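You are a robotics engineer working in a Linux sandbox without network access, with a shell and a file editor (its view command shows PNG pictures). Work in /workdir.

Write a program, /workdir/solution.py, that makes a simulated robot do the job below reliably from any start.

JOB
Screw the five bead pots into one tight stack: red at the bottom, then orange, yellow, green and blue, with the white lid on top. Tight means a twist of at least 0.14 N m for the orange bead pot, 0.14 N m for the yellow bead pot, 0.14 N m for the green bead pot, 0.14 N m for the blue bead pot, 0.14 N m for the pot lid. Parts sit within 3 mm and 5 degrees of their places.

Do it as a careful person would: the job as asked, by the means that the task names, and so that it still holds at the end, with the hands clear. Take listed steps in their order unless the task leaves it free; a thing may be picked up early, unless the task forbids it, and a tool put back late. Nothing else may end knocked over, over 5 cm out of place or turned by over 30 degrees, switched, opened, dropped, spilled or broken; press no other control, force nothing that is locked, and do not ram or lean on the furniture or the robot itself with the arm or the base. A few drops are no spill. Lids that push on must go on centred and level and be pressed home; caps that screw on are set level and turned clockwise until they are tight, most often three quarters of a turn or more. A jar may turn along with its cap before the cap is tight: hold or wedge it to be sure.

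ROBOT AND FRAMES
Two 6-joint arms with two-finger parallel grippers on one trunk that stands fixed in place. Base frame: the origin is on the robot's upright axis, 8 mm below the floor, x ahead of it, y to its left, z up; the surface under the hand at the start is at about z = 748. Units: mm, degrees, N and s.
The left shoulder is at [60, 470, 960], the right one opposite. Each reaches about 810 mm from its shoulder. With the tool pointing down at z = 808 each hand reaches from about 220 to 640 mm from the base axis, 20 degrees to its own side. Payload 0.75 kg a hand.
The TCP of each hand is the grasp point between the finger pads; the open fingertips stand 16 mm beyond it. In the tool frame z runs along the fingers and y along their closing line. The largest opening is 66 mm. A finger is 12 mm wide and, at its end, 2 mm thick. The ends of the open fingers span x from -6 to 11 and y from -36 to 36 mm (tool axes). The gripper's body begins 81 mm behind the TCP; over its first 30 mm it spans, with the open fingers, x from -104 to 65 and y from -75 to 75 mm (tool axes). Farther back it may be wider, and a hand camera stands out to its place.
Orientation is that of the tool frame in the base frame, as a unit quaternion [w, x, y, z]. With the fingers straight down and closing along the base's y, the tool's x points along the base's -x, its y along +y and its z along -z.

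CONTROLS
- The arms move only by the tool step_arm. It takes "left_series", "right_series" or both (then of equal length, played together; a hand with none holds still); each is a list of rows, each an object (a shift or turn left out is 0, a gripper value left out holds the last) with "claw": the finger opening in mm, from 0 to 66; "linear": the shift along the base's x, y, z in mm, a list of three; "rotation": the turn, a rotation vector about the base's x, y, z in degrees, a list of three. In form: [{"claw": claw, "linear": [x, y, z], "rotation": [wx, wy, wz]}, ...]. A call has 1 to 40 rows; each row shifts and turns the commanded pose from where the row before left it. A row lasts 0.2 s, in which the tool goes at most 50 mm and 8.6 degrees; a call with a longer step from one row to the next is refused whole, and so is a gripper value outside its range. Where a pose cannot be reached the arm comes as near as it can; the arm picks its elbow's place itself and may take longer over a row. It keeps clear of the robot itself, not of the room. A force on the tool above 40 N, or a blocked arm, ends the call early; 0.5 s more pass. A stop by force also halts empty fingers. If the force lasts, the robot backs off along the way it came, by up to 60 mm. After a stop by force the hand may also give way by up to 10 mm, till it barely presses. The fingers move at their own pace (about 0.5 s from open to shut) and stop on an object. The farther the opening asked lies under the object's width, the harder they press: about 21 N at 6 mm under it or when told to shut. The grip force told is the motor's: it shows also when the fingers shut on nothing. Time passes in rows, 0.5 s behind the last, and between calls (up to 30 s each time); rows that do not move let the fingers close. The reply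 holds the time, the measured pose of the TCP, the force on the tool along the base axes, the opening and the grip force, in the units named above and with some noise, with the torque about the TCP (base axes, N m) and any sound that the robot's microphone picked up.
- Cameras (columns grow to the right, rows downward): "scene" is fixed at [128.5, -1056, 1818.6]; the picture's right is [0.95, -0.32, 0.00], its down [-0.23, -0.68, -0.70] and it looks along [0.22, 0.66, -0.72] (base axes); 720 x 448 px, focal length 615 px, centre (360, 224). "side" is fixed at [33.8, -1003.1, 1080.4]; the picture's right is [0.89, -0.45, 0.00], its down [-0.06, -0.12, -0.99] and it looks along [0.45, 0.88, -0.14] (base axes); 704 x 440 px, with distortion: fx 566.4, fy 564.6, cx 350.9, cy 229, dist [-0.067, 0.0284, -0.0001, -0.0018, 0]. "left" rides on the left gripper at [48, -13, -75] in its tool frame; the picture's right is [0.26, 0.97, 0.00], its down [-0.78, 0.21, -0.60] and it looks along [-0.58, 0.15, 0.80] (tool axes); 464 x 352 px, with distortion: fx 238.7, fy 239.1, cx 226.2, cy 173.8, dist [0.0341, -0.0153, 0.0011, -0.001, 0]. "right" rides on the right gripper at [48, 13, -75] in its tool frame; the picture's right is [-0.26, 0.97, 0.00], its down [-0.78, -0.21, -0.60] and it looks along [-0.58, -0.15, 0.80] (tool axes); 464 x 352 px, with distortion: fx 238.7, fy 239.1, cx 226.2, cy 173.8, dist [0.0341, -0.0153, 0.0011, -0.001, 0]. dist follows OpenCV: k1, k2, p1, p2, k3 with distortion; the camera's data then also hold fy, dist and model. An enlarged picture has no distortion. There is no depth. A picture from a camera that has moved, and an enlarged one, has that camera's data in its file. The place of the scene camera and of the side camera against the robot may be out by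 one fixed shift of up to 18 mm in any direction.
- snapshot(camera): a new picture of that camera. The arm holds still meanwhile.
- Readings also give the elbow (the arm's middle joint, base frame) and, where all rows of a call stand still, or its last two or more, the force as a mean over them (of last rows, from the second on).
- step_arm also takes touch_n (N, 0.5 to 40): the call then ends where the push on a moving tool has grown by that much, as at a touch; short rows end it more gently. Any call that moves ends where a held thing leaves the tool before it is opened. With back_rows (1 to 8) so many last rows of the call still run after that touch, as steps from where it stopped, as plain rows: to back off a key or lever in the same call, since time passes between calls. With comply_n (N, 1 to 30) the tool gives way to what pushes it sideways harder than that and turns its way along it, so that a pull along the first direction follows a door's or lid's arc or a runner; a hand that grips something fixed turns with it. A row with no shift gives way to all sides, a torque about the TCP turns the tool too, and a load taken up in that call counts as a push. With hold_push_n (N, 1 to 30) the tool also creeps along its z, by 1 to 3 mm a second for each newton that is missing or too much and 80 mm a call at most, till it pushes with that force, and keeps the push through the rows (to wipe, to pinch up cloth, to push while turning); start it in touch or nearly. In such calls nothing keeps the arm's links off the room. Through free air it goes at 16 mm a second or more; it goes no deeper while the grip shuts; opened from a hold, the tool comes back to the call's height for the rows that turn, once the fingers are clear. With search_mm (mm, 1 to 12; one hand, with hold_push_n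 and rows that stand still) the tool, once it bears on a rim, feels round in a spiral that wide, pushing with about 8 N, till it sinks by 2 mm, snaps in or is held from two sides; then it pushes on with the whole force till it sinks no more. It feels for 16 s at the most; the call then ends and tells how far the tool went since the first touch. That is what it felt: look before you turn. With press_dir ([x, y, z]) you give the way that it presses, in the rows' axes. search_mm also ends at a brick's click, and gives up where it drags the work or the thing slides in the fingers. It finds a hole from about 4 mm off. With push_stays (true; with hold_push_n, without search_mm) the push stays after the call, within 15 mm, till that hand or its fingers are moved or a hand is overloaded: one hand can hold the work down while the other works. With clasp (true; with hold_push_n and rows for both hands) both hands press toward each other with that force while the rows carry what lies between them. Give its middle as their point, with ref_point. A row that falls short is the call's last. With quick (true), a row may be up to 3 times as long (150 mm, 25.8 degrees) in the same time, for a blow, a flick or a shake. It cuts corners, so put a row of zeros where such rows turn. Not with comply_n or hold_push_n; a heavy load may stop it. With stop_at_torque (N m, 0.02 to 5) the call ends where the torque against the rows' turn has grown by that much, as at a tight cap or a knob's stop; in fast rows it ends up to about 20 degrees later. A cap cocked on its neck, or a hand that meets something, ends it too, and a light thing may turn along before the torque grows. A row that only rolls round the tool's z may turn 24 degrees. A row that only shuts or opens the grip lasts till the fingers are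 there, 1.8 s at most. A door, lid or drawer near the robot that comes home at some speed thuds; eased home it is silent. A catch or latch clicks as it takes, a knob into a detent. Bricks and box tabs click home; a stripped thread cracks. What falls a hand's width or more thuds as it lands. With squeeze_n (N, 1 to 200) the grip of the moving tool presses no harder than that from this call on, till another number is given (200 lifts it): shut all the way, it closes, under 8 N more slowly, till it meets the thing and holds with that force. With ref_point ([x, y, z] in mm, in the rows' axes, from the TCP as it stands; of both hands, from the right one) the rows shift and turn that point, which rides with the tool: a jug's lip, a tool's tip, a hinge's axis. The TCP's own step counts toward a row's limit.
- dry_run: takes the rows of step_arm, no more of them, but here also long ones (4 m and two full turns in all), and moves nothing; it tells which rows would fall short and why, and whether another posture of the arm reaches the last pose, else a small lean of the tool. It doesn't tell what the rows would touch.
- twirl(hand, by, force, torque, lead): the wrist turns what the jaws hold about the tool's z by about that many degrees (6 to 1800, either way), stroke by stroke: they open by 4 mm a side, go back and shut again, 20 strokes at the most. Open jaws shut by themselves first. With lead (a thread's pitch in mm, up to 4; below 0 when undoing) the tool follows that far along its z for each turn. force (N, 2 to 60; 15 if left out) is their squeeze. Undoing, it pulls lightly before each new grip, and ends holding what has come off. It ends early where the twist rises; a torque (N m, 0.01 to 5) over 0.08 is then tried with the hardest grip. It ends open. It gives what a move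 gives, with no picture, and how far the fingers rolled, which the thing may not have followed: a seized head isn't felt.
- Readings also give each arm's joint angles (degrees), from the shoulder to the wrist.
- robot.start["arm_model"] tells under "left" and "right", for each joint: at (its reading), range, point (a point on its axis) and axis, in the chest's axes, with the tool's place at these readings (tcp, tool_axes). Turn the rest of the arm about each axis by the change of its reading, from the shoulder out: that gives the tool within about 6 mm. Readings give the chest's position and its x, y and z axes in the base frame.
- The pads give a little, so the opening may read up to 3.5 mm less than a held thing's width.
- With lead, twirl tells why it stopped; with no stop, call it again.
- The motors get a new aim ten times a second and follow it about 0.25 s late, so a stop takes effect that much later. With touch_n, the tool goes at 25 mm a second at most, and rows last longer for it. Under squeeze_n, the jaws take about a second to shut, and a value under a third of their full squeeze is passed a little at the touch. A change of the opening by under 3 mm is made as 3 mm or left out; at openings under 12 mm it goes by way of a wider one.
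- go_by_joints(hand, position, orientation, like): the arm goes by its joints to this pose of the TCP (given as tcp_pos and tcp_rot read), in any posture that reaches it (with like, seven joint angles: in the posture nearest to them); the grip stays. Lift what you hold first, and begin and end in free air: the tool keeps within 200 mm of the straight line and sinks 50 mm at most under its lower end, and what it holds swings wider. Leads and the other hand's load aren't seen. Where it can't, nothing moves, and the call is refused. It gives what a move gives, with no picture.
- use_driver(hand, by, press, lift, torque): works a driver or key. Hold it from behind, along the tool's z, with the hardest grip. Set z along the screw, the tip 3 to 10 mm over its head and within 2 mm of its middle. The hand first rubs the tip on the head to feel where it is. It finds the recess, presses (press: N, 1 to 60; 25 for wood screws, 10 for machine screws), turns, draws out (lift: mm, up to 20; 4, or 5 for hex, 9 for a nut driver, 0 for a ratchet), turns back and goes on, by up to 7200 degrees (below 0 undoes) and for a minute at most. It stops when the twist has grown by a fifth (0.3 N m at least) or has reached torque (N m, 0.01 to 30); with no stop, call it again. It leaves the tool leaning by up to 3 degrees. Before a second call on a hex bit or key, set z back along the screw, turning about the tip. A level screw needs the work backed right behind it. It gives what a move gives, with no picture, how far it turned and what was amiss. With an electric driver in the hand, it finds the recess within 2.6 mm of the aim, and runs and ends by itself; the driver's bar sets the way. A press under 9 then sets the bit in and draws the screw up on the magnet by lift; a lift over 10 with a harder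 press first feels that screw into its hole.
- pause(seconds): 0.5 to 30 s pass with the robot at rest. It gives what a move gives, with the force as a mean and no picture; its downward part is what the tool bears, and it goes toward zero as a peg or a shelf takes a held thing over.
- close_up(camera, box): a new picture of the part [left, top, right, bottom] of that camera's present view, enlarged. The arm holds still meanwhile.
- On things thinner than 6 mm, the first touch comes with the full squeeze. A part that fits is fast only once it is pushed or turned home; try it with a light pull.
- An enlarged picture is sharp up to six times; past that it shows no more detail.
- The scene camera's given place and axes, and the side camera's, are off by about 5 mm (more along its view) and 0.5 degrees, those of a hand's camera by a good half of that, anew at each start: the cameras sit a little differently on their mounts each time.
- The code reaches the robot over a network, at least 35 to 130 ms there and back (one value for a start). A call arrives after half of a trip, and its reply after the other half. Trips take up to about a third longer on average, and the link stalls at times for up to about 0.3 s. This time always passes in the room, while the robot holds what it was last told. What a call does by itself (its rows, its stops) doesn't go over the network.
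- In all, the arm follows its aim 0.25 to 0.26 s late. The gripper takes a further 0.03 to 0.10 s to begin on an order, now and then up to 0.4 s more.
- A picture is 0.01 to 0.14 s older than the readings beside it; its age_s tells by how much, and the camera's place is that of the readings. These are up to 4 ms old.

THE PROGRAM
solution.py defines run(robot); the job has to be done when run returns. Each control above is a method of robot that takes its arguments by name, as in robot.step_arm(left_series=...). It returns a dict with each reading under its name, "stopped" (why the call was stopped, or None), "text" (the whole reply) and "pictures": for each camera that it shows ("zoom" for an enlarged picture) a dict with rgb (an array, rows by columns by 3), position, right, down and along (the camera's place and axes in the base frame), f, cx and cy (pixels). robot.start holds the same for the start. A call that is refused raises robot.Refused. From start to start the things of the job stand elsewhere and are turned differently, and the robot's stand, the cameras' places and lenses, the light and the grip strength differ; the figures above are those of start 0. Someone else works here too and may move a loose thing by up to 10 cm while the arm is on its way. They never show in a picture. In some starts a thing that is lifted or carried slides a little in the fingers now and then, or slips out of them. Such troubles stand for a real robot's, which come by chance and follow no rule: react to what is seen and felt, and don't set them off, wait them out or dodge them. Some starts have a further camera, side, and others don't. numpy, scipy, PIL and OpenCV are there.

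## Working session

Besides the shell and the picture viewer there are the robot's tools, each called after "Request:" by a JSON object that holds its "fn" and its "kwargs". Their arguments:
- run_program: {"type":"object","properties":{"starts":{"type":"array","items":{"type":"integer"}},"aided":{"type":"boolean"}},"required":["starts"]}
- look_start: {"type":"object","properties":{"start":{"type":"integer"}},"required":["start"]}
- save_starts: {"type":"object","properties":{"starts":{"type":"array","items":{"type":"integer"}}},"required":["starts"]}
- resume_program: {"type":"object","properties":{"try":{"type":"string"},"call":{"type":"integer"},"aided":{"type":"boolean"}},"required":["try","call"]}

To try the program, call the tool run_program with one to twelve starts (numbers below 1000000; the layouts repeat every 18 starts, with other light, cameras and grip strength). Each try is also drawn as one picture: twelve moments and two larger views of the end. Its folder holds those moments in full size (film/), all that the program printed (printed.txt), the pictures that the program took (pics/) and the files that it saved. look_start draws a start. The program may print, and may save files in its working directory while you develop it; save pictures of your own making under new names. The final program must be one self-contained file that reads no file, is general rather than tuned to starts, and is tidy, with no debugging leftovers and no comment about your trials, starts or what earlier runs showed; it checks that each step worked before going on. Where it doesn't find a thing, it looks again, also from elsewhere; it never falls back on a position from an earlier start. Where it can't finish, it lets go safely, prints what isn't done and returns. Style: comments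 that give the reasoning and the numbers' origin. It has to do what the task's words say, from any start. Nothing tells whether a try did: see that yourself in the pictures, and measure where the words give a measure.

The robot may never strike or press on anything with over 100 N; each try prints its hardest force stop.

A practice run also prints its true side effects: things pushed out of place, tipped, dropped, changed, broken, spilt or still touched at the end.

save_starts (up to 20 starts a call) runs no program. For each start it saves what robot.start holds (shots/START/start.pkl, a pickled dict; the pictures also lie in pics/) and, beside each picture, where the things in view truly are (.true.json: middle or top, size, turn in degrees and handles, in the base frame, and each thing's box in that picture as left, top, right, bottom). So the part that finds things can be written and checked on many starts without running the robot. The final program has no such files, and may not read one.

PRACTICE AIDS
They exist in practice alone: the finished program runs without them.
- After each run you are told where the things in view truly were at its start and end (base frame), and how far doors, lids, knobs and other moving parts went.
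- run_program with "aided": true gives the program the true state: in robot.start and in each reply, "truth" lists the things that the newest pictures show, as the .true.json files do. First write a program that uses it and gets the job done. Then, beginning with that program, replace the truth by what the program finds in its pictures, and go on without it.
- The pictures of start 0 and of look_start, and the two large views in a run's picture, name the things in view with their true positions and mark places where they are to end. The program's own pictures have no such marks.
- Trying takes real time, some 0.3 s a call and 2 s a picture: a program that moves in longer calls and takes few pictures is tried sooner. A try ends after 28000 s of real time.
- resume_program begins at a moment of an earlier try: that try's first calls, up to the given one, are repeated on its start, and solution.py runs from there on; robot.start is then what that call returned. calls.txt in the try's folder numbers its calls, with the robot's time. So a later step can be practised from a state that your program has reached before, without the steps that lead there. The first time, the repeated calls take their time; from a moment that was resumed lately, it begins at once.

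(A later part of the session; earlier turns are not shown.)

```bash
cd /workdir && cat src/30_view.py src/40_calib.py
```

```text
# ------------------------------------------------------------------------------------------ the cameras

class View:
    """A hand camera's picture together with the camera's true place in the board frame."""

    def __init__(self, picture, chain, q, errors):
        self.rgb = np.asarray(picture["rgb"], np.float32)
        self.size = np.array(self.rgb.shape[1::-1])
        self.focal = np.array([picture["f"], picture.get("fy", picture["f"])])
        self.centre = np.array([picture["cx"], picture["cy"]]) - 0.5  # to pixel middles
        self.distortion = picture.get("dist", np.zeros(5))
        self.chain, self.q = chain, q
        tcp, tool, _ = chain.forward(q)
        axes = Rotation.from_matrix(np.transpose([picture[k] for k in ("right", "down", "along")]))
        self.mount = (np.array(picture["position"]) - tcp) @ tool, tool.T @ axes.as_matrix()
        self.place(errors)

    def place(self, errors):
        """Work out where hand and camera truly were, given the arm's errors."""
        self.tcp, self.tool = errors.tool_pose(self.chain, self.q)
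        self.position = self.tcp + self.tool @ (self.mount[0] + errors.mount_shift)
        self.axes = self.tool @ errors.mount_turn @ self.mount[1]

    def lens(self, points):
        """Pixels of points given in the camera's own axes."""
        depth = np.maximum(points[..., 2], 1)
        x, y = points[..., 0] / depth, points[..., 1] / depth
        k1, k2, p1, p2, k3 = self.distortion
        r2 = np.minimum(x * x + y * y, 2.5)  # the polynomial holds only within the picture
        gain = 1 + r2 * (k1 + r2 * (k2 + r2 * k3))
        return self.centre + self.focal * np.stack([x * gain + 2 * p1 * x * y + p2 * (r2 + 2 * x * x),
                                                    y * gain + 2 * p2 * x * y + p1 * (r2 + 2 * y * y)], -1)

    def project(self, points):
        return self.lens((points - self.position) @ self.axes)

    def shows(self, pixels):
        return np.all((pixels > 2) & (pixels < self.size - 3), axis=-1)


def sample(image, pixels):
    """An image's values at an array of pixels with two or more leading axes."""
    grid = pixels.reshape(-1, pixels.shape[-2], 2).astype(np.float32)
    values = cv2.remap(image, grid, None, cv2.INTER_LINEAR, borderMode=cv2.BORDER_REPLICATE)
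    return values.reshape(pixels.shape[:-1] + image.shape[2:])


def match(view, image, points, across, reach):
    """Shift an outline until it lies on an image's edges.

    A grey image is to be higher at points + across than at points - across, a coloured one just
    different; pixels that are NaN do not count. The rows of `reach` span the shifts to try, on a
    grid that is refined down to 0.1 mm. Gives the best shift and each point's contrast there.
    """
    image = cv2.GaussianBlur(image, (0, 0), 0.8)
    grid = np.stack(np.meshgrid(*[np.linspace(-1, 1, 13)] * len(reach)), -1).reshape(-1, len(reach)) @ reach
    spacing = np.linalg.norm(reach[0]) / 6
    length = np.linalg.norm(across, axis=1, keepdims=True)
    shift = np.zeros(3)
    while True:
        at = view.project(points + (shift + grid)[:, None])
        wide = across * np.maximum(1, spacing / length)  # so that no edge slips through the grid
        side = view.project(points + shift + wide) - view.project(points + shift)
        contrasts = np.nan_to_num([sample(image, at + k * side) - sample(image, at - k * side)
                                   for k in (0.3, 0.6, 1)])
        if image.ndim == 3:
            contrasts = np.linalg.norm(contrasts, axis=-1)
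        # asinh lets many fair edges outweigh a few very strong ones.
        best = np.arcsinh(contrasts / (0.03 if image.ndim == 3 else 0.15)).sum((0, 2)).argmax()
        shift = shift + grid[best]
        if spacing < 0.1:
            return shift, contrasts[-1, best]
        grid, spacing = grid / 3, spacing / 3


# ------------------------------------------------------------------------------------------ calibration

def felt_outline():
    """Points every 8 mm along the felt's edge, and their outward normals."""
    points, normals = [], []
    for across, along in ((X, Y), (Y, X)):
        half = FELT_HALF @ along[:2] - 10
        for normal in (across, -across):
            for t in np.arange(-half, half + 1, 8):
                points.append(normal * (FELT_HALF @ across[:2]) + along * t)
                normals.append(normal)
    return np.array(points), np.array(normals)


OUTLINE, OUTWARD = felt_outline()


def spot_board(view):
    """Find the board in an uncalibrated view: its pose, and a function from its points to pixels."""
    # The wooden rim is a strip under 15 pixels wide with a fifth more red to blue than beside it.
    light = np.log(cv2.GaussianBlur(view.rgb, (0, 0), 1) + 10)
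    warmth = cv2.morphologyEx(light[..., 0] - light[..., 2], cv2.MORPH_TOPHAT, np.ones((15, 15)))
    distance = cv2.distanceTransform(np.uint8(warmth < 0.2), cv2.DIST_L2, 3)
    rim = OUTLINE[::2] + OUTWARD[::2] * RIM_WIDTH / 2

    def pixels(points, trials):
        in_base = points @ turn(Z, -trials[:, 3:4]) + trials[:, None, :3]
        camera = turn(trials[:, 4:] @ [X, Y], 1) @ view.axes
        return view.lens((in_base - view.position) @ camera)

    def misfit(trials):
        """Distance to the nearest wood; capped, as the fingers hide some of the rim."""
        at = pixels(rim, trials.T)
        return np.where(view.shows(at), np.sqrt(np.minimum(sample(distance, at), 25)), 5).mean(1)

    # The board's x, y, z and yaw: anywhere ahead within both arms' reach. Then the camera's tilt.
    bounds = [(400, 640), (-130, 130), (715, 785), (-20, 20), (-8, 8), (-8, 8)]
    best = min((differential_evolution(misfit, bounds, popsize=30, maxiter=150, seed=seed, polish=False,
                                       vectorized=True, updating="deferred") for seed in range(3)),
               key=lambda result: result.fun)
    return best.x[:4], lambda points: pixels(points.reshape(-1, 3), best.x[None]).reshape(*points.shape[:-1], 2)


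def rim_edges(view, project, reach):
    """Where felt meets wood, within `reach` mm of where `project` expects it.

    Gives the numbers of the outline's points that were found, their pixels and the edge's normals.
    """
    steps = np.arange(-reach - 14, reach + 22, 0.5)
    pixels = project(OUTLINE[:, None] + OUTWARD[:, None] * steps[:, None])
    profiles = sample(cv2.GaussianBlur(view.rgb, (0, 0), 0.7), pixels)
    light = uniform_filter1d(np.log(profiles + 6), 9, axis=1)
    red, warmth = light[..., 0], light[..., 0] - light[..., 2]
    at = np.flatnonzero(np.abs(steps) <= reach)
    inner, felt, wood, table = at - 18, at - 9, at + 8, at + 36  # in half millimetres
    # Wood is warmer than felt and table, and brighter than felt, though less so than a finger's edge.
    rise = red[:, wood] - red[:, felt]
    likely = (view.shows(pixels[:, inner]) & view.shows(pixels[:, table]) & (rise > 0.12) & (rise < 1)
              & (np.abs(red[:, felt] - red[:, inner]) < 0.3) & (red[:, table] > red[:, felt] - 0.3))
    score = likely * np.minimum(warmth[:, wood] - warmth[:, felt], 1.5 * (warmth[:, wood] - warmth[:, table]))
    found = np.flatnonzero(score.max(1) > 0.2)
    # The edge itself is where red rises most steeply; a parabola places it between the samples.
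    slope = gaussian_filter1d(profiles[..., 0], 1.5, axis=1, order=1)
    offsets = []
    for n in found:
        first = at[score[n].argmax()] - 6
        peak = first + slope[n, first:first + 12].argmax()
        a, b, c = slope[n, peak - 1:peak + 2]
        offsets.append(steps[peak] + np.clip(0.25 * (a - c) / min(a - 2 * b + c, -1e-6), -0.5, 0.5))
    points = OUTLINE[found] + OUTWARD[found] * np.reshape(offsets, (-1, 1))
    along = project(points + np.cross(OUTWARD[found], Z)) - project(points)
    return found, project(points), unit(along)[:, ::-1] * [-1, 1]


def fit_errors(views, edges, errors):
    """The errors that best explain the rim in all views, and each edge point's miss in pixels."""
    def misses(values):
        trial = Errors(values, errors.mount_shift)
        for view in views:
            view.place(trial)
        return np.concatenate([((view.project(OUTLINE[found]) - pixels) * normals).sum(1)
                               for view, (found, pixels, normals) in zip(views, edges)])

    values = least_squares(lambda v: np.r_[misses(v), v / Errors.SPREAD], errors.values,
                           loss="soft_l1", f_scale=0.5, x_scale="jac", max_nfev=40).x
    return Errors(values, errors.mount_shift), np.abs(misses(values))


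# A fingertip's outline as the hand's camera sees it (tool frame, y from the pad): upper edge, end
# and lower edge, each with its two ends and the direction that leads off the finger.
FINGER_EDGES = np.array([[[8.99, 2.8, 14], [11.28, 8.36, 2], [0.7, 0, 0.7]],
                         [[7.2, 0.03, 15.84], [0, -0.07, 15.61], [0, -1, 0]],
                         [[-2.08, 0.22, 13], [-6.74, 1.53, 0], [0, -1, 0]]])


def camera_shift(view, opening):
    """The camera's shift on its mount, from where it sees the black fingertips, and the fit's quality."""
    part = np.linspace(0, 1, 12)[:, None]
    points = np.concatenate([a + (b - a) * part for a, b, _ in FINGER_EDGES]) + Y * opening / 2
    across = 0.5 * np.repeat(FINGER_EDGES[:, 2], len(part), axis=0)
    points, across = (np.concatenate([v, v * [1, -1, 1]]) @ view.tool.T for v in (points, across))
    shift, contrast = match(view, np.log(view.rgb.mean(2) + 40), view.tcp + points, across, 8 * view.tool.T)
    return -shift @ view.tool, np.mean(contrast > 0.1)


# Stances for calibration, for the left hand (the right one mirrors them): x, y, z, the direction in
# which the camera looks, lean. Much roll and some lean tell the wrist's offsets apart.
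SURVEY = [(-35, 300, 220, -90, 0), (-55, 220, 230, -30, 0), (-85, 130, 180, 40, 0), (-85, 100, 180, -170, 0),
          (-95, 40, 180, -45, 20), (-175, 0, 190, -50, 0), (-175, 0, 130, 50, 0), (-185, 200, 250, 0, 0)]


def calibrate(arm, shift):
    """Learn the arm's errors and the board's place, from viewpoints shifted by `shift` mm outward."""
    arm.errors = Errors(np.zeros(len(Errors.SPREAD)))  # until the board is found, its frame is the base frame
    arm.take_stance()
    arm.move(arm.park(), 0, 0, step=35)
    arm.roll(20)  # in free air, the way that screwing goes
    arm.idle += arm.torques(16)[0]
    note('idle', arm.idle)

    def look_from(x, y, z, direction, lean):
        position = np.array([x, (y + shift) * arm.side, z])
        twist = arm.twist_toward(position, direction * arm.side)
        arm.move(arm.within_reach(np.r_[position, twist, lean])[:3], twist, lean, step=35)
        return arm.look()

    arm.grip(49)  # as on a pot; the box below then holds both fingertips
    arm.move(arm.stance[:3] + abs(shift) * X, shift)
    mount_shift, quality = camera_shift(arm.look([116, 40, 348, 216]), arm.read("gripper_width"))
    arm.grip(OPEN)
    if quality < 0.7:
        raise Trouble(f"the {arm.hand} camera does not show the fingers")
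    views = [look_from(480, 310, 980, -90, 0)]  # across all that lies ahead of the robot
    board, project = spot_board(views[0])
    edges = [rim_edges(views[0], project, 8)]
    note("first", quality, len(edges[0][0]))
    if len(edges[0][0]) < 50:  # a good quarter of the outline's points
        raise Trouble(f"the {arm.hand} camera does not show the board")
    arm.errors, _ = fit_errors(views, edges, Errors(np.r_[np.zeros(13), board], mount_shift))
    arm.take_stance()
    for viewpoint in SURVEY[1:]:  # each fit tells where to look for the rim in the next view
        views.append(look_from(*viewpoint))
        edges.append(rim_edges(views[-1], views[-1].project, 20))
        arm.errors, _ = fit_errors(views, edges, arm.errors)
    edges = [rim_edges(view, view.project, 4) for view in views]
    arm.errors, misses = fit_errors(views, edges, arm.errors)
    note("cal", arm.hand, len(misses), np.median(misses), np.mean(misses > 1), arm.errors.values, mount_shift)
    if len(misses) < 200 or np.mean(misses > 1) > 0.2:  # a true edge is good to a fraction of a pixel
        raise Trouble(f"the {arm.hand} camera's views of the board do not agree")
    return views
```

```bash
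cd /workdir && cat src/50_parts.py
```

```text
# ------------------------------------------------------------------------------------- seeing the parts

# Hue of each pot in the plane of `chroma` (deg).
HUE = {"red": -10, "orange": 18, "yellow": 52, "green": 152, "blue": -131}


def chroma(rgb):
    """Colour as a point in a plane where brightness drops out and a colour cast is a mere shift."""
    return np.log(rgb + 8) @ np.float32([[1, 0], [-0.5, 0.866], [-0.5, -0.866]])


def likeness(view, part):
    """An image that is high on a part: its colour, or brightness for the white lid."""
    if part == "lid":
        return np.log(view.rgb.min(2) + 8)
    return chroma(view.rgb) @ np.float32(turn(Z, HUE[part])[:2, 0])


def spokes(toward, half_angle, count):
    """Level unit vectors fanned out to both sides of a direction."""
    angles = np.arctan2(toward[1], toward[0]) + np.radians(np.linspace(-half_angle, half_angle, count))
    return np.stack([np.cos(angles), np.sin(angles), np.zeros(count)], 1)


def near_side(eye):
    """Half the angle of a part's wall that shows from `eye` (deg)."""
    return np.degrees(np.arccos(RADIUS / max(np.hypot(*eye[:2]), 30)))


def band_outline(eye):
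    """Lower edge, upper edge and sides of a pot's colour band, for `match`; all counted from its foot."""
    out = spokes(eye, 0.9 * near_side(eye), 24)
    sides = np.repeat(spokes(eye, near_side(eye), 2), 3, axis=0)
    heights = np.tile([2.5, 5, 7.5], 2)[:, None]
    return (np.concatenate([RADIUS * out, RADIUS * out + BAND_HEIGHT * Z, RADIUS * sides + heights * Z]),
            0.6 * np.concatenate([Z - out, out - Z, -sides]))


def bead_outline(eye):
    """Far edge of the beads' top layer: a ring of 4.8 mm beads along the wall, 25 mm up."""
    out = spokes(-eye, 105, 48)
    middles = 19.25 * out + 25 * Z
    off = unit(np.cross(np.cross(Z, out), eye - middles))
    return middles + 2.4 * off, -1.8 * off


def lid_outline(eye):
    """The lid's top, and the near part of its lower edge. Its knurls make it look a little small."""
    top, bottom = spokes(-eye, 177, 60), spokes(eye, 0.9 * near_side(eye), 16)
    return np.concatenate([24.6 * top + LID_HEIGHT * Z, 24.6 * bottom]), -0.8 * np.concatenate([top, bottom])


def locate(view, part, foot, reach, level=True, cover=None, share=0.6):
    """Where an upright part's foot is, within about `reach` mm of a guess; None if it is not there.

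    With `level` the guess's height is taken as known. `cover` is the foot of a part above it,
    which leaves only its band in sight. `share` of the outline has to lie on edges.
    """
    eye = view.position - foot
    pieces = [lid_outline] if part == "lid" else [band_outline, bead_outline] if cover is None else [band_outline]
    points, across = (np.concatenate(v) for v in zip(*[piece(eye) for piece in pieces]))
    beside = unit(np.cross(eye, Z))
    span = [X, Y] if level else [beside, np.cross(beside, unit(eye)), 1.5 * unit(eye)]
    # In the hand's shadow the white lid is as often darker than the pale table as lighter.
    image = np.dstack([likeness(view, part), 2 * chroma(view.rgb)]) if part == "lid" else likeness(view, part)
    if cover is not None:
        wall = np.concatenate([cover + RADIUS * spokes(X, 175, 36) + z * Z for z in (0, LID_HEIGHT)])
        hidden = cv2.convexHull(np.int32(view.project(wall)))
        image[cv2.fillConvexPoly(np.zeros(image.shape, np.uint8), hidden, 1) > 0] = np.nan
    shift, contrast = match(view, image, foot + points, across, reach * np.array(span))
    seen = view.shows(view.project(foot + shift + points))
    quality = np.mean(seen & (contrast > 0.08))  # a step of 8 % stands out of the cameras' grain
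    note("loc", part, foot + shift, quality, view=view, pts=foot + shift + points)
    return foot + shift if quality > (share if cover is None else 0.7 * share) else None


def grounded(places):
    """The points of the board or the table under these places."""
    on_board = np.all(np.abs(places[..., :2]) < FELT_HALF + RIM_WIDTH, axis=-1, keepdims=True)
    return np.concatenate([places[..., :2], np.where(on_board, 0, -BOARD_HEIGHT)], axis=-1)


def blobs(view, part, height=0):
    """Round patches that may be this part, best first: (foot, hue against their surroundings).

    Each place is scored by how far a disc within the part's outline exceeds a ring outside it.
    """
    # From the robot's platform to just behind the board, short of the leaflet and its pictures.
    feet = np.stack(np.meshgrid(np.arange(-320, 140, 4.0), np.arange(-520, 520, 4.0), 0), -1).reshape(-1, 3)
    feet = grounded(feet) + height * Z
    middles = feet + Z * (LID_HEIGHT if part == "lid" else 16)
    seen = view.shows(view.project(middles))
    feet, middles = feet[seen], middles[seen, None]
    if not len(feet):
        return []
    circle = spokes(X, 165, 12)[None]
    if part != "lid":
        # A pot is about as high as wide, so it looks round from any side: face the circle to the camera.
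        sight = unit(middles - view.position)
        level = unit(np.cross(sight, view.axes[:, 1]))
        circle = circle[..., :1] * level + circle[..., 1:2] * np.cross(sight, level)
    disc = view.project(middles + np.concatenate([8 * circle[:, ::2], (20 if part == "lid" else 17) * circle], 1))
    ring = view.project(middles + 35 * circle)
    image = cv2.GaussianBlur(likeness(view, part), (0, 0), 1)
    # The lid has to stand out all round, or a patch of table between black fingers would pass for it.
    score = (np.percentile(sample(image, disc), 15, axis=1)
             - np.percentile(sample(image, ring), 100 if part == "lid" else 70, axis=1))
    colours = cv2.GaussianBlur(chroma(view.rgb), (0, 0), 1)
    found = []
    while score.max() > 0.1 and len(found) < 6:
        best = score.argmax()
        near = np.linalg.norm(feet - feet[best], axis=1) < 40
        a, b = np.median(sample(colours, disc[[best]])[0], 0) - np.median(sample(colours, ring[[best]])[0], 0)
        found.append((feet[near & (score > 0.7 * score[best])].mean(0), float(np.degrees(np.arctan2(b, a)))))
        score[near] = 0
    return found


def fit_pose(views, pot, guess):
    """Middle, tilt and direction of tilt of a fallen pot, within about 30 mm of a guess of its middle.

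    Rays are cast at a trial pot; the best pose is the one whose band, underside and beads explain
    most of the colour in the views.
    """
    grid = np.stack(np.meshgrid(*[np.linspace(-60, 60, 48)] * 2), -1)
    bundles = []
    for view in views:
        sight = unit(guess - view.position)
        level = unit(np.cross(sight, view.axes[:, 1]))
        points = guess + grid @ [level, np.cross(sight, level)]
        pixels = view.project(points)
        seen = view.shows(pixels)
        colour = sample(cv2.GaussianBlur(likeness(view, pot), (0, 0), 1), pixels)[seen]
        bundles.append((view.position, unit(points[seen] - view.position), colour - np.median(colour)))

    def axis_of(tilt, direction):
        return np.transpose([np.sin(tilt) * np.cos(direction), np.sin(tilt) * np.sin(direction), np.cos(tilt)])

    def crossings(eyes, axes, rays, radius):
        """Heights over the foot at which rays enter and leave an endless tube; NaN where they miss it."""
        eye_along, ray_along = (eyes * axes).sum(1, keepdims=True), axes @ rays.T
        a, b = 1.0001 - ray_along ** 2, eyes @ rays.T - eye_along * ray_along
        square = b * b - a * ((eyes * eyes).sum(1, keepdims=True) - eye_along ** 2 - radius ** 2)
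        root = np.sqrt(np.where(square > 0, square, np.nan))
        return [POT_HEIGHT / 2 + eye_along + ray_along * (sign * root - b) / a for sign in (-1, 1)]

    def misfit(trials):
        axes, explained = axis_of(*trials[3:]), 0
        for eye, rays, colour in bundles:
            enter, leave = crossings(eye - trials[:3].T, axes, rays, RADIUS)
            inner = crossings(eye - trials[:3].T, axes, rays, 21.5)  # the beads fill it from 8 to 27 mm up
            band = (enter > 0) & (enter < BAND_HEIGHT)
            beads = (np.minimum(*inner) < 27) & (np.maximum(*inner) > 8) & ~band
            underside = (enter < 0) & (leave > 0) & ~beads
            explained += sum(np.maximum(area @ colour, 0) ** 2 / (area.sum(1) + 1)
                             for area in (band, underside, beads))
        return -explained

    bounds = [*zip(guess[:2] - 30, guess[:2] + 30), (5, 32), (0, np.pi)]
    # A pot's two ends look much alike, so each quarter of the compass gets a search of its own.
    best = min((differential_evolution(misfit, bounds + [(first, first + 2)], popsize=10, maxiter=50, seed=0,
                                       polish=False, vectorized=True, updating="deferred")
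                for first in np.arange(4) * np.pi / 2), key=lambda result: result.fun)
    note("pose", best.x[:3], np.degrees(best.x[3:]), best.fun)
    return best.x[:3], *np.degrees(best.x[3:])
```

```bash
cd /workdir && head -c 28000 src/60_job.py
```

```text
# ---------------------------------------------------------------------------------------------- the job

# Points on the open hand (tool frame) that must keep clear of the other parts: the backs of the
# fingers, which thicken by 0.45 mm a millimetre, the camera, and the front of the gripper's body.
HAND_POINTS = np.array(
    [(x, side * (36 + 0.45 * (16 - z)), z)
     for z in (16, 0, -20, -45) for x in (0.35 * z - 7, 12) for side in (1, -1)]
    + [(60, y, -65) for y in (-25, 0, 25)]
    + [(x, y, -81) for x in (65, 20, -25, -65, -104) for y in (-75, -38, 0, 38, 75)])
PADS = 8 * Z  # the middle of the pads (tool frame)
HOVER = np.array([15, 0, -45])  # from a grip to where the camera shows the whole part (tool frame)
CARRY_HEIGHT = 12  # of a carried part's foot over the felt; from so low it would land upright
BESIDE = 165  # this far from the stack, the hand's body (130 mm to its corners) can turn freely
STROKE = 160  # a screwing stroke runs from minus to plus this twist; the last joint ends at 175 deg

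# A thread takes one and a half turns. Over its last 30 deg the twist rises from next to nothing to
# about 0.23 N m, and there it stops hard. The table holds the stack with 0.01 N m per newton on it.
SEATED = 0.08  # a twist that tells that this last stretch has begun (N m)
LIGHT_PRESS = 9  # keeps the stack from turning along until then (N)
FIRM_PRESS = 0.6  # as a share of the grip's force; from about 0.8 on the fingers slide down a pot


class Job:
    """Keeps track of the parts and takes them through the steps."""

    def __init__(self, robot):
        link = Link(robot)
        self.arms = [Arm(link, "left"), Arm(link, "right")]
        self.arm = None  # the one at work; the other is parked
        self.part = None  # what it holds
        self.held = None  # that part's foot in the tool frame
        self.refuge = None  # where that part can be stood
        self.feet = {}  # where each part was last seen
        self.hues = {}  # each part's hue in this light
        self.stack = []  # the parts that are in place
        self.site = None  # where the stack is to stand

    # ---- getting about

    def top(self):
        """The height of the stack's upper rim."""
        return self.feet[self.stack[-1]][2] + height_of(self.stack[-1]) if self.stack else 0

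    def on_stack(self, foot):
        return bool(self.stack) and flat_distance(foot, self.feet["red"]) < RADIUS

    def room(self, points, part):
        """Least distance from these points to the other parts."""
        return min(np.maximum(np.linalg.norm(points[..., :2] - foot[:2], axis=-1) - RADIUS,
                              points[..., 2] - foot[2] - height_of(other)).min()
                   for other, foot in self.feet.items() if other != part)

    def fits(self, arm, stance, part, need):
        """Whether the open hand has `need` mm of room in a stance, and reaches it from above."""
        return (self.room(stance[:3] + HAND_POINTS @ arm.axes_at(stance).T, part) > need
                and all(arm.solve(stance + [0, 0, z, 0, 0], 4) is not None for z in (0, 45)))

    def travel(self, position, twist, lean=0):
        """Take the empty hand to a stance, high over all parts."""
        arm, height = self.arm, self.top() + POT_HEIGHT + 30
        goal = np.r_[position, twist, lean]
        above = [arm.within_reach(np.r_[end[:2], max(end[2], height), end[3:]]) for end in (arm.stance, goal)]
        for stance in (*above, goal):
            if np.abs(stance - arm.stance).max() > 1:
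                arm.move(stance[:3], *stance[3:], step=40)

    def use(self, arm):
        """Make this arm the one at work, parking the other."""
        if self.arm not in (arm, None):
            self.travel(self.arm.park(), 0)
        self.arm = arm

    # ---- finding things

    def prepare(self):
        """Calibrate both arms, tell the parts apart, and choose the stack's site."""
        for arm in self.arms:
            arm.swing(arm.park(), 0, 0)
        for arm in self.arms:
            self.use(arm)
            for shift in (0, -40, 30):  # each new attempt looks from other places
                try:
                    for view in calibrate(arm, shift):
                        if not self.feet:
                            self.name_parts(view)
                    if self.feet or arm is self.arms[0]:
                        break
                except Trouble as trouble:
                    print(f"Looking again: {trouble}.")
            else:
                raise Trouble("the board with its six parts is not to be seen")
        # Both hands reach this place on the table pointing straight down, which on the board they do not.
        self.site = np.r_[self.arm.errors.to_board(340 * X)[:2], -BOARD_HEIGHT]
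        self.site[0] = min(self.site[0], -FELT_HALF[0] - RIM_WIDTH - 2.4 * RADIUS)

    def name_parts(self, view):
        """Name the parts in a view that shows all. Hues shift, so red, orange and yellow go by their order."""
        warm = [blob for blob in blobs(view, "orange") if -60 < blob[1] < 90][:3]
        others = [[blob for blob in blobs(view, part) if part == "lid" or abs(wrap(blob[1] - HUE[part])) < 35][:1]
                  for part in PARTS[3:]]
        found = sum(others, sorted(warm, key=lambda blob: blob[1]))
        if len(found) == len(PARTS) and all(flat_distance(a[0], b[0]) > 40
                                            for a, b in itertools.combinations(found, 2)):
            for part, (foot, hue) in zip(PARTS, found):
                self.feet[part], self.hues[part] = grounded(foot), hue
            note("parts", *self.feet.values(), *self.hues.values())

    def seen(self, part, foot):
        """Note where a part is. One pot of the stack tells where all of them are."""
        self.feet[part] = foot
        for storey, pot in enumerate(self.stack if part in self.stack else []):
            self.feet[pot] = grounded(foot) + storey * STOREY * Z

    def sight(self, part, on_top=False):
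        """Look from where the hand is for a part: in the stack, else on top of it or on the ground."""
        storey = self.stack.index(part) if part in self.stack else len(self.stack) if on_top else 0
        for foot, hue in blobs(self.arm.look(), part, storey * STOREY):
            named = part == "lid" or part == min(POTS, key=lambda pot: abs(wrap(hue - self.hues[pot])))
            if named and (part in self.stack or on_top or self.room(foot, part) > 10):
                self.seen(part, grounded(foot) + storey * STOREY * Z)
                note("sight", part, foot, hue)
                return True
        return False

    def search(self, part):
        """Find a part that is not where it was, looking from one place after another."""
        for *position, direction, lean in SURVEY + [(-150, 260, 250, 90, 0)]:  # at last beyond the board's end
            for arm in sorted(self.arms, key=lambda arm: arm is not self.arm):
                self.use(arm)
                place = np.array([position[0], position[1] * arm.side, max(position[2], self.top() + 70)])
                twist = arm.twist_toward(place, direction * arm.side)
                self.travel(arm.within_reach(np.r_[place, twist, lean])[:3], twist, lean)
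                if self.sight(part):
                    return
        raise Trouble(f"the {name(part)} is nowhere to be seen")

    # ---- taking and putting

    def grip_point(self, arm, part, twist, lean):
        """Where the TCP goes to grip a part: deep for carrying, less so where another pot is below it."""
        foot = self.feet[part]
        axes = arm.axes_at(np.r_[foot, twist, lean])
        if part == "lid":  # so low a part is placed against the fingertips, which must clear what is below
            return foot + Z * (6.5 if self.on_stack(foot) else 3 + lean / 10) - axes @ [1, 0, 16]
        return foot + Z * (18 if self.on_stack(foot) else 14 + lean / 10) - axes @ PADS

    def plan(self, part, arms):
        """The arm, twist and lean with which to grip a part: as upright as reach and room allow."""
        arms = sorted(arms, key=lambda arm: flat_distance(arm.shoulder(), self.feet[part]))
        for need, lean, arm, twist in itertools.product((8, 2), (0, *range(10, 46, 5)), arms,
                                                        sorted(range(-STROKE, STROKE + 1, 20), key=abs)):
            if self.fits(arm, np.r_[self.grip_point(arm, part, twist, lean), twist, lean], part, need):
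                return arm, twist, lean
        raise Trouble(f"neither hand can get at the {name(part)}")

    def hover(self, part, twist, lean):
        """Go to just short of a grip."""
        stance = np.r_[self.grip_point(self.arm, part, twist, lean), twist, lean]
        stance[:3] += self.arm.axes_at(stance) @ HOVER
        self.travel(self.arm.within_reach(stance)[:3], twist, lean)

    def approach(self, part, arms):
        """Bring a hand over a part, which someone may move meanwhile. False if it does not stand upright."""
        for attempt in range(3):
            if attempt == 2 or attempt == 1 and not self.sight(part, self.on_stack(self.feet[part])):
                self.search(part)
            guess = self.feet[part]
            arm, twist, lean = self.plan(part, arms)
            note("pick", part, arm.hand, twist, lean)
            self.use(arm)
            self.hover(part, twist, lean)
            # Nearly all of an upright pot's outline shows from here; one upside down matches three quarters.
            foot = locate(arm.zoom(guess), part, guess, 12, level=part == "lid" or not self.on_stack(guess),
                          share=0.6 if part == "lid" else 0.8)
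            if foot is not None:
                if guess[2] > STOREY / 2 and not self.on_stack(foot):  # the stack has been moved with the part on it
                    self.seen("red", foot)
                self.seen(part, foot)
                return True
        return False

    def grasp(self, part, point):
        """Close the fingers on a part with the TCP at `point`."""
        arm = self.arm
        axes = arm.axes_at(np.r_[point, arm.stance[3:]])
        arm.move(point - 40 * axes[:, 2])
        arm.move(point - 5 * axes[:, 2], step=8)
        arm.settle(point)
        arm.grip(0)
        self.part, self.held, self.refuge = part, (self.feet[part] - arm.pose()[0]) @ axes, self.feet[part]
        if not arm.holds():
            raise Trouble(f"the fingers missed the {name(part)}")

    def take(self, part):
        """Grip the upright part that the hand is over."""
        self.grasp(part, self.grip_point(self.arm, part, *self.arm.stance[3:]))

    def held_foot(self):
        """Where the held part's foot is now."""
        tcp, axes = self.arm.pose()
        return tcp + axes @ self.held

    def check_held(self, part, *others):
        """See how the part sits in the fingers; it may have slid down. The view also shows `others`."""
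        view = self.arm.zoom(self.held_foot(), *others)
        foot = locate(view, part, self.held_foot() - 3 * Z, 7, level=False)
        if foot is None or not self.arm.holds():
            raise Trouble(f"the {name(part)} has slipped")
        self.feet[part], self.held = foot, (foot - view.tcp) @ view.tool
        note("held", part, self.held, self.arm.read("gripper_width"), self.arm.read("gripper_force"))
        return view

    def carry(self, part, foot):
        """Carry the held part to just above a place: low, round the others, or if need be over them."""
        arm = self.arm
        twist, lean = arm.stance[3:]
        here, there = np.r_[self.feet[part][:2], CARRY_HEIGHT], np.r_[foot[:2], CARRY_HEIGHT]

        def stance(place):
            return np.r_[place - arm.axes_at(np.r_[place, twist, lean]) @ self.held, twist, lean]

        def cost(corner):
            """The way's length, in which a millimetre too close to another part counts as fifty."""
            way = np.concatenate([np.linspace(np.r_[end[:2], corner[2]], corner, 12)[1:] for end in (here, there)])
            hand = np.array([s[:3] + HAND_POINTS @ arm.axes_at(s).T for s in map(stance, way)])
            rim = way[:, None] + RADIUS * spokes(X, 165, 12) - 6 * Z
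            # From the table it has to go high: if it slid down, it would catch the board's edge.
            climb = grounded(rim)[..., 2].max() - self.feet[part][2]
            lack = max(8 - self.room(rim, part), 2 - self.room(hand, part), climb + CARRY_HEIGHT - corner[2], 0)
            return flat_distance(here, corner) + flat_distance(corner, there) + 5 * corner[2] + 50 * lack

        corners = [(here + there) / 2 + step
                   for step in itertools.product(range(-90, 91, 30), range(-120, 121, 30), (0, 36))]
        corner = next((c for c in sorted(corners, key=cost) if arm.solve(stance(c), 2) is not None), there)
        arm.move(stance(np.r_[here[:2], corner[2]])[:3], step=5)
        for place in (corner, np.r_[there[:2], corner[2]]):
            arm.move(stance(place)[:3])
        self.refuge = foot

    def let_go(self):
        """Open the hand and draw it back to where the camera shows the part."""
        arm = self.arm
        arm.press(0)
        arm.grip(OPEN)
        self.part = None
        arm.move(arm.within_reach(arm.stance + np.r_[arm.axes_at(arm.stance) @ HOVER, 0, 0])[:3], step=10)

    def set_down(self):
        """Stand the held part on its refuge, unless it is down already, and let go."""
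        arm = self.arm
        point = self.refuge - arm.axes_at(np.r_[self.refuge, arm.stance[3:]]) @ self.held
        if arm.stance[2] > point[2] + 2:
            arm.move(np.r_[point[:2], arm.stance[2]])
            arm.move(point + 4 * Z, step=10)
            arm.move(point - 1.5 * Z, step=1.5)
        self.seen(self.part, np.r_[self.held_foot()[:2], self.refuge[2]])
        self.let_go()

    def free_place(self, part, *angles):
        """The nearest free place where the hand fits as it is, upright, and at these twists and leans."""
        arm, foot = self.arm, self.feet[part]
        places = grounded(np.array([(x, y) for x in (-190, -170, -150, *range(-70, 71, 20))
                                    for y in range(-240, 241, 20)], float))
        angles = [arm.stance[3:], (arm.stance[3], 0), (0, 0), *angles]
        taken = [self.site, self.feet["red"]] if self.stack else []
        nearest = sorted(places, key=lambda place: flat_distance(place, foot) + 200 * (place[2] > foot[2] + 4))
        for need, place in itertools.product((15, 5), nearest):
            if (self.room(place, part) > RADIUS + 2 * need and all(flat_distance(place, p) > BESIDE for p in taken)
                    and arm.solve(np.r_[place + 70 * Z, 0, 0], 8) is not None
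                    and all(self.fits(arm, np.r_[place + 25 * Z, pair], part, need) for pair in angles)):
                return place
        raise Trouble("there is no free place")

    def stand_up(self, pot):
        """Stand a pot that lies or leans after a fall on a free place. Upside down it takes two goes."""
        guess, views = self.feet[pot] + 20 * Z, []
        for twist in (-110, 0, 110):
            stance = np.r_[guess[:2], max(90, self.top() + POT_HEIGHT + 30), twist, 0]
            stance[:3] += 0.5 * stance[2] * self.arm.axes_at(stance)[:, 0]  # aslant, so that the band shows
            self.travel(self.arm.within_reach(stance)[:3], twist)
            views.append(self.arm.look())
        middle, tilt, direction = fit_pose(views, pot, guess)
        self.feet[pot] = grounded(middle)
        # The hand leans with the pot to grip it, as far as it can, and the other way to let go.
        leans = min(tilt / 2, 25), 0, -20, -35
        for first, arm, sign in itertools.product(leans, self.arms[::self.arm.side], (1, -1)):
            twist = wrap(arm.heading(middle) - direction + 90 - 90 * sign)
            axes = arm.axes_at(np.r_[middle, twist, -sign * first])
            if self.fits(arm, np.r_[middle - axes @ PADS, twist, -sign * first], pot, 2):
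                break
        else:
            raise Trouble(f"neither hand can get at the fallen {name(pot)}")
        note("STAND", arm.hand, twist, first, sign)
        self.use(arm)
        self.travel(middle - 60 * axes[:, 2], twist, -sign * min(first, 0))
        arm.move(arm.stance[:3], lean=-sign * first)
        self.grasp(pot, middle - axes @ PADS)
        last = min(tilt - first, 48)  # any further, the hand's body nears the ground
        outward = 0 if sign > 0 else np.copysign(STROKE, twist)  # the arm follows that lean most easily
        place = self.free_place(pot, (outward, sign * last))
        self.carry(pot, place)
        for angles in ((twist, 0), (outward, 0), (outward, sign * last)):
            pads = arm.axes_at(np.r_[place, angles]) @ PADS
            arm.move(place + 40 * Z - pads, *angles)
        rest = np.radians(tilt - first - last)  # from up to 55 deg it rocks upright by itself
        arm.move(place + (POT_HEIGHT / 2 * abs(np.cos(rest)) + RADIUS * abs(np.sin(rest))) * Z - pads, step=3)
        self.feet[pot] = place
        self.let_go()

    # ---- screwing

    def bring(self):
        """Raise the held part from beside the stack and go over it, with the wrist wound back."""
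        arm, seat = self.arm, self.feet[self.stack[-1]]
        arm.roll(-STROKE - arm.stance[3])
        axes = arm.axes_at(np.r_[seat, -STROKE, 0])
        # 27 mm clear is more than a pot can slide down in the fingers. 3 mm toward the camera's
        # side, the held part does not hide the band below.
        over = seat + (POT_HEIGHT + 27) * Z - axes @ self.held + 3 * axes[:, 0]
        arm.move(np.r_[arm.stance[:2], over[2]])
        arm.move(over)

    def pot_under(self, view, foot):
        """The foot of the stack's top pot, looked for right under a part; None if it is not there."""
        pot = self.stack[-1]
        return locate(view, pot, np.r_[foot[:2], self.feet[pot][2]], 5, cover=foot)

    def start_thread(self, part):
        """See to it that the held part sits in its thread, which catches within 2 mm and then centres it."""
        arm, below = self.arm, self.stack[-1]
        for _ in range(6):
            view = self.check_held(part, self.feet[below])
            seat = locate(view, below, self.feet[below], 5, cover=self.feet[part])
            if seat is None:
                seat = self.pot_under(view, self.feet[part])
            note("SEAT", part, None if seat is None else seat - self.feet[below], None if seat is None else self.feet[part] - seat, truth=[part, below])
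            if seat is not None:
                self.seen(below, seat)
                self.refuge = seat + POT_HEIGHT * Z
            if self.feet[part][2] < self.top() + 5:
                # The limits allow for the error of sight, which is larger on the lid's faint outline.
                if seat is not None and flat_distance(self.feet[part], seat) < (2.1 if part == "lid" else 1.6):
                    return
                arm.press(0)
                arm.move(arm.stance[:3] + 7 * Z, step=2)
            elif seat is None:
                self.sight(below)
                self.refuge = self.free_place(part)
                raise Trouble("the stack is no longer under the hand")
            point = self.feet[below] + POT_HEIGHT * Z - arm.axes_at(arm.stance) @ self.held
            arm.settle(point + 7 * Z)  # tremor and the error in height must not let it drag the stack
            arm.move(point - Z, step=1.5)
            arm.press(LIGHT_PRESS)
        raise Trouble(f"the {name(part)}'s thread does not catch")

    def inspect(self, part):
        """Look, with the hand drawn back, where the stack has got to. True if the part on top is centred."""
        foot, below = self.feet[part], self.stack[-1]
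        view = self.arm.zoom(foot, foot - STOREY * Z)
        found = axis = locate(view, part, foot, 9, level=part == "lid")
        if part == "lid":  # the band under it stands out much better
            guesses = [foot] if found is None else [foot, found]
            axis = next((np.r_[pot[:2], foot[2]] for guess in guesses
                         if (pot := self.pot_under(view, guess)) is not None), None)
        if axis is None:
            raise Trouble(f"the {name(part)} is not seen on the stack")
        self.seen(below, axis)
        self.feet[part] = axis
        note("MEASURE", part, axis - self.feet[below], None if found is None else found - axis, truth=[part, below, "red"])
        # A cocked lid hangs 3 mm and more aside; the error of sight is half of that.
        return found is not None and flat_distance(found, axis) < 2.6

    def release(self, part):
        """Let go of the part on top, and see that it is still there. True if it is centred."""
        self.feet[part] = self.held_foot()
        self.let_go()
        return self.inspect(part)

    def regrip(self, part):
        """Wind the wrist back and grip the part on top afresh, and that part alone."""
        self.arm.roll(-STROKE - self.arm.stance[3])
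        for _ in range(4):
            self.take(part)
            self.check_held(part)
            if self.held[2] > 21:  # the fingertips' 16 mm, and 5 for the error of a depth seen in one picture
                return
            self.let_go()
        raise Trouble(f"the fingertips reach past the {name(part)}")

    def inch(self, end):
        """Turn on to a twist of the hand, the slower the tighter; yields each step's angle and torques."""
        arm, step = self.arm, 3
        while arm.stance[3] + step <= end:
            arm.roll(step)
            twist, bending = arm.torques()
            note("roll", arm.stance[3], twist, bending, arm.pose()[0] - arm.stance[:3], arm.read("ft_force"))
            yield step, twist, bending
            step = 12 if twist < SEATED else 5 if twist < 0.17 else 3

    def first_stroke(self, part):
        """Turn the held part far enough into its thread to let go of it."""
        arm = self.arm
        for _ in range(4):
            arm.press(LIGHT_PRESS)  # under which nothing can be overtightened
            arm.roll(STROKE - arm.stance[3])
            if self.release(part):
                return
            # The lid can tip on the neck unseen. Two crossed grips about the stack's axis push it level.
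            arm.roll(90 - 2 * STROKE)
            self.take(part)
            self.release(part)
            self.regrip(part)
        raise Trouble(f"the {name(part)} sits cocked")

    def make_snug(self):
        """Press firmly and turn on until the twist has risen. False if the stroke ends before that."""
        arm, past = self.arm, 0
        arm.press(FIRM_PRESS * arm.read("gripper_force"))
        for step, twist, _ in self.inch(STROKE):
            past += step * (twist > SEATED)
            # Once the thread holds harder than the table, the stack walks on its edge and drags the hand.
            if past > 25 or np.linalg.norm(arm.pose()[0] - arm.stance[:3]) > 3:
                return True
        return False

    def screw(self, part):
        """Screw the held part down stroke by stroke, while the hand presses the stack on the table."""
        self.first_stroke(part)
        for _ in range(3):
            self.regrip(part)
            self.start_thread(part)
            self.arm.press(LIGHT_PRESS)
            self.arm.roll(200)  # with the first stroke, just short of the thread's end
            snug = part == "lid" or self.make_snug()  # pressed firmly, the fingertips would slide past the lid
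            if not self.release(part):
                raise Trouble(f"the {name(part)} sits cocked")
            if snug:
                return
        print(f"The {name(part)} is centred but does not feel snug; the last tightening will test it.")

    @staticmethod
    def holding_stance(helper, foot, back, up):
        """The second hand's stance at the red pot, or so far back and up from there.

        It comes along the strip of table between the board and the robot. At a lean of 59 deg its
        camera clears the table and its body the stack, and the pads are on the red pot alone.
        """
        position = foot + [0, (back + 6) * helper.side, up + 23.5]
        return position, helper.twist_toward(position, -90 * helper.side), 59

    def hold_red(self, helper, foot):
        """Steer the second hand to the red pot by its own camera and grip it. Gives the foot as it sees it."""
        for back in (20, 0):
            above = foot + STOREY * Z
            foot = locate(helper.zoom(foot, above), "red", foot, 12, level=False, cover=above)
            if foot is None:
                raise Trouble("the second hand does not see the red pot")
            note("HOLD", foot - self.feet["red"], helper.read("ft_force"))
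            helper.move(*self.holding_stance(helper, foot, back, 0.3 * back), step=5)
            helper.settle(helper.stance[:3])
        helper.grip(0)
        if not helper.holds():
            raise Trouble("the second hand missed the red pot")
        helper.press(0)
        note("holding", helper.read("gripper_width"), helper.read("ft_force"), truth=PARTS)
        return foot

    def turn_to_stop(self, first):
        """Turn the lid of the held stack for one short stroke, or to the stop. Gives each step's twist."""
        self.arm.roll(first - self.arm.stance[3])
        self.take("lid")
        self.arm.press(3)
        twists = []
        for _, twist, bending in self.inch(first + 60):
            twists.append(twist)
            # Bent between the hands, the threads bind with up to 0.6 of the bending moment.
            # Weak fingers slip before the limit, and then creep off sideways.
            if twist - 0.6 * bending > 0.34 or flat_distance(self.arm.pose()[0], self.arm.stance) > 4:
                break
        self.release("lid")
        return twists

    def tighten_all(self):
        """Turn the lid, and through it every thread, to the stop while the other hand holds the red pot."""
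        helper, foot = self.arms[self.arm is self.arms[0]], self.feet["red"]
        # That hand's body comes within 8 mm of the lid, so the fingers keep 60 deg and more from its side.
        first = self.arm.twist_toward(foot, 90 * helper.side + 30)
        self.hover("lid", first, 0)
        helper.swing(*self.holding_stance(helper, foot, 150, 80))
        try:
            helper.move(*self.holding_stance(helper, foot, 45, 18))
            foot = self.hold_red(helper, foot)
            self.inspect("lid")
            twists = [0]
            for _ in range(14):
                before, twists = twists[-1], self.turn_to_stop(first)
                # A thread that binds feels tight too, so a fresh grip has to meet the stop again
                # within the three steps that take up the give of pads and wrists. 0.3 N m is twice
                # what the job asks, and more than a thread takes while it still turns.
                if min(before, max(twists[:3])) > 0.3:
                    return
            raise Trouble("the threads do not come to their stop")
        finally:
            self.recover()
            helper.press(0)
            helper.grip(OPEN)
            helper.move(*self.holding_stance(helper, foot, 45, 18), step=8)
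            helper.move(*self.holding_stance(helper, foot, 150, 80))
            helper.swing(helper.park(), 0, 0)

    # ---- the whole

    def check_stack(self, arm):
        """Let an arm look at the stack, and put it back on its site if it has been pushed away."""
        top = self.stack[-1]
        for _ in range(3):
            if not self.approach(top, [arm]):
                raise Trouble("the stack does not stand")
            over = np.r_[self.feet[top][:2], self.top() + 60, 0, 0]
            if flat_distance(over, self.site) < (15 if arm.solve(over, 2) is None else 45):
                return
            note("RESTORE", over, self.site)
            self.take(top)
            self.refuge = self.site + (len(self.stack) - 1) * STOREY * Z
```

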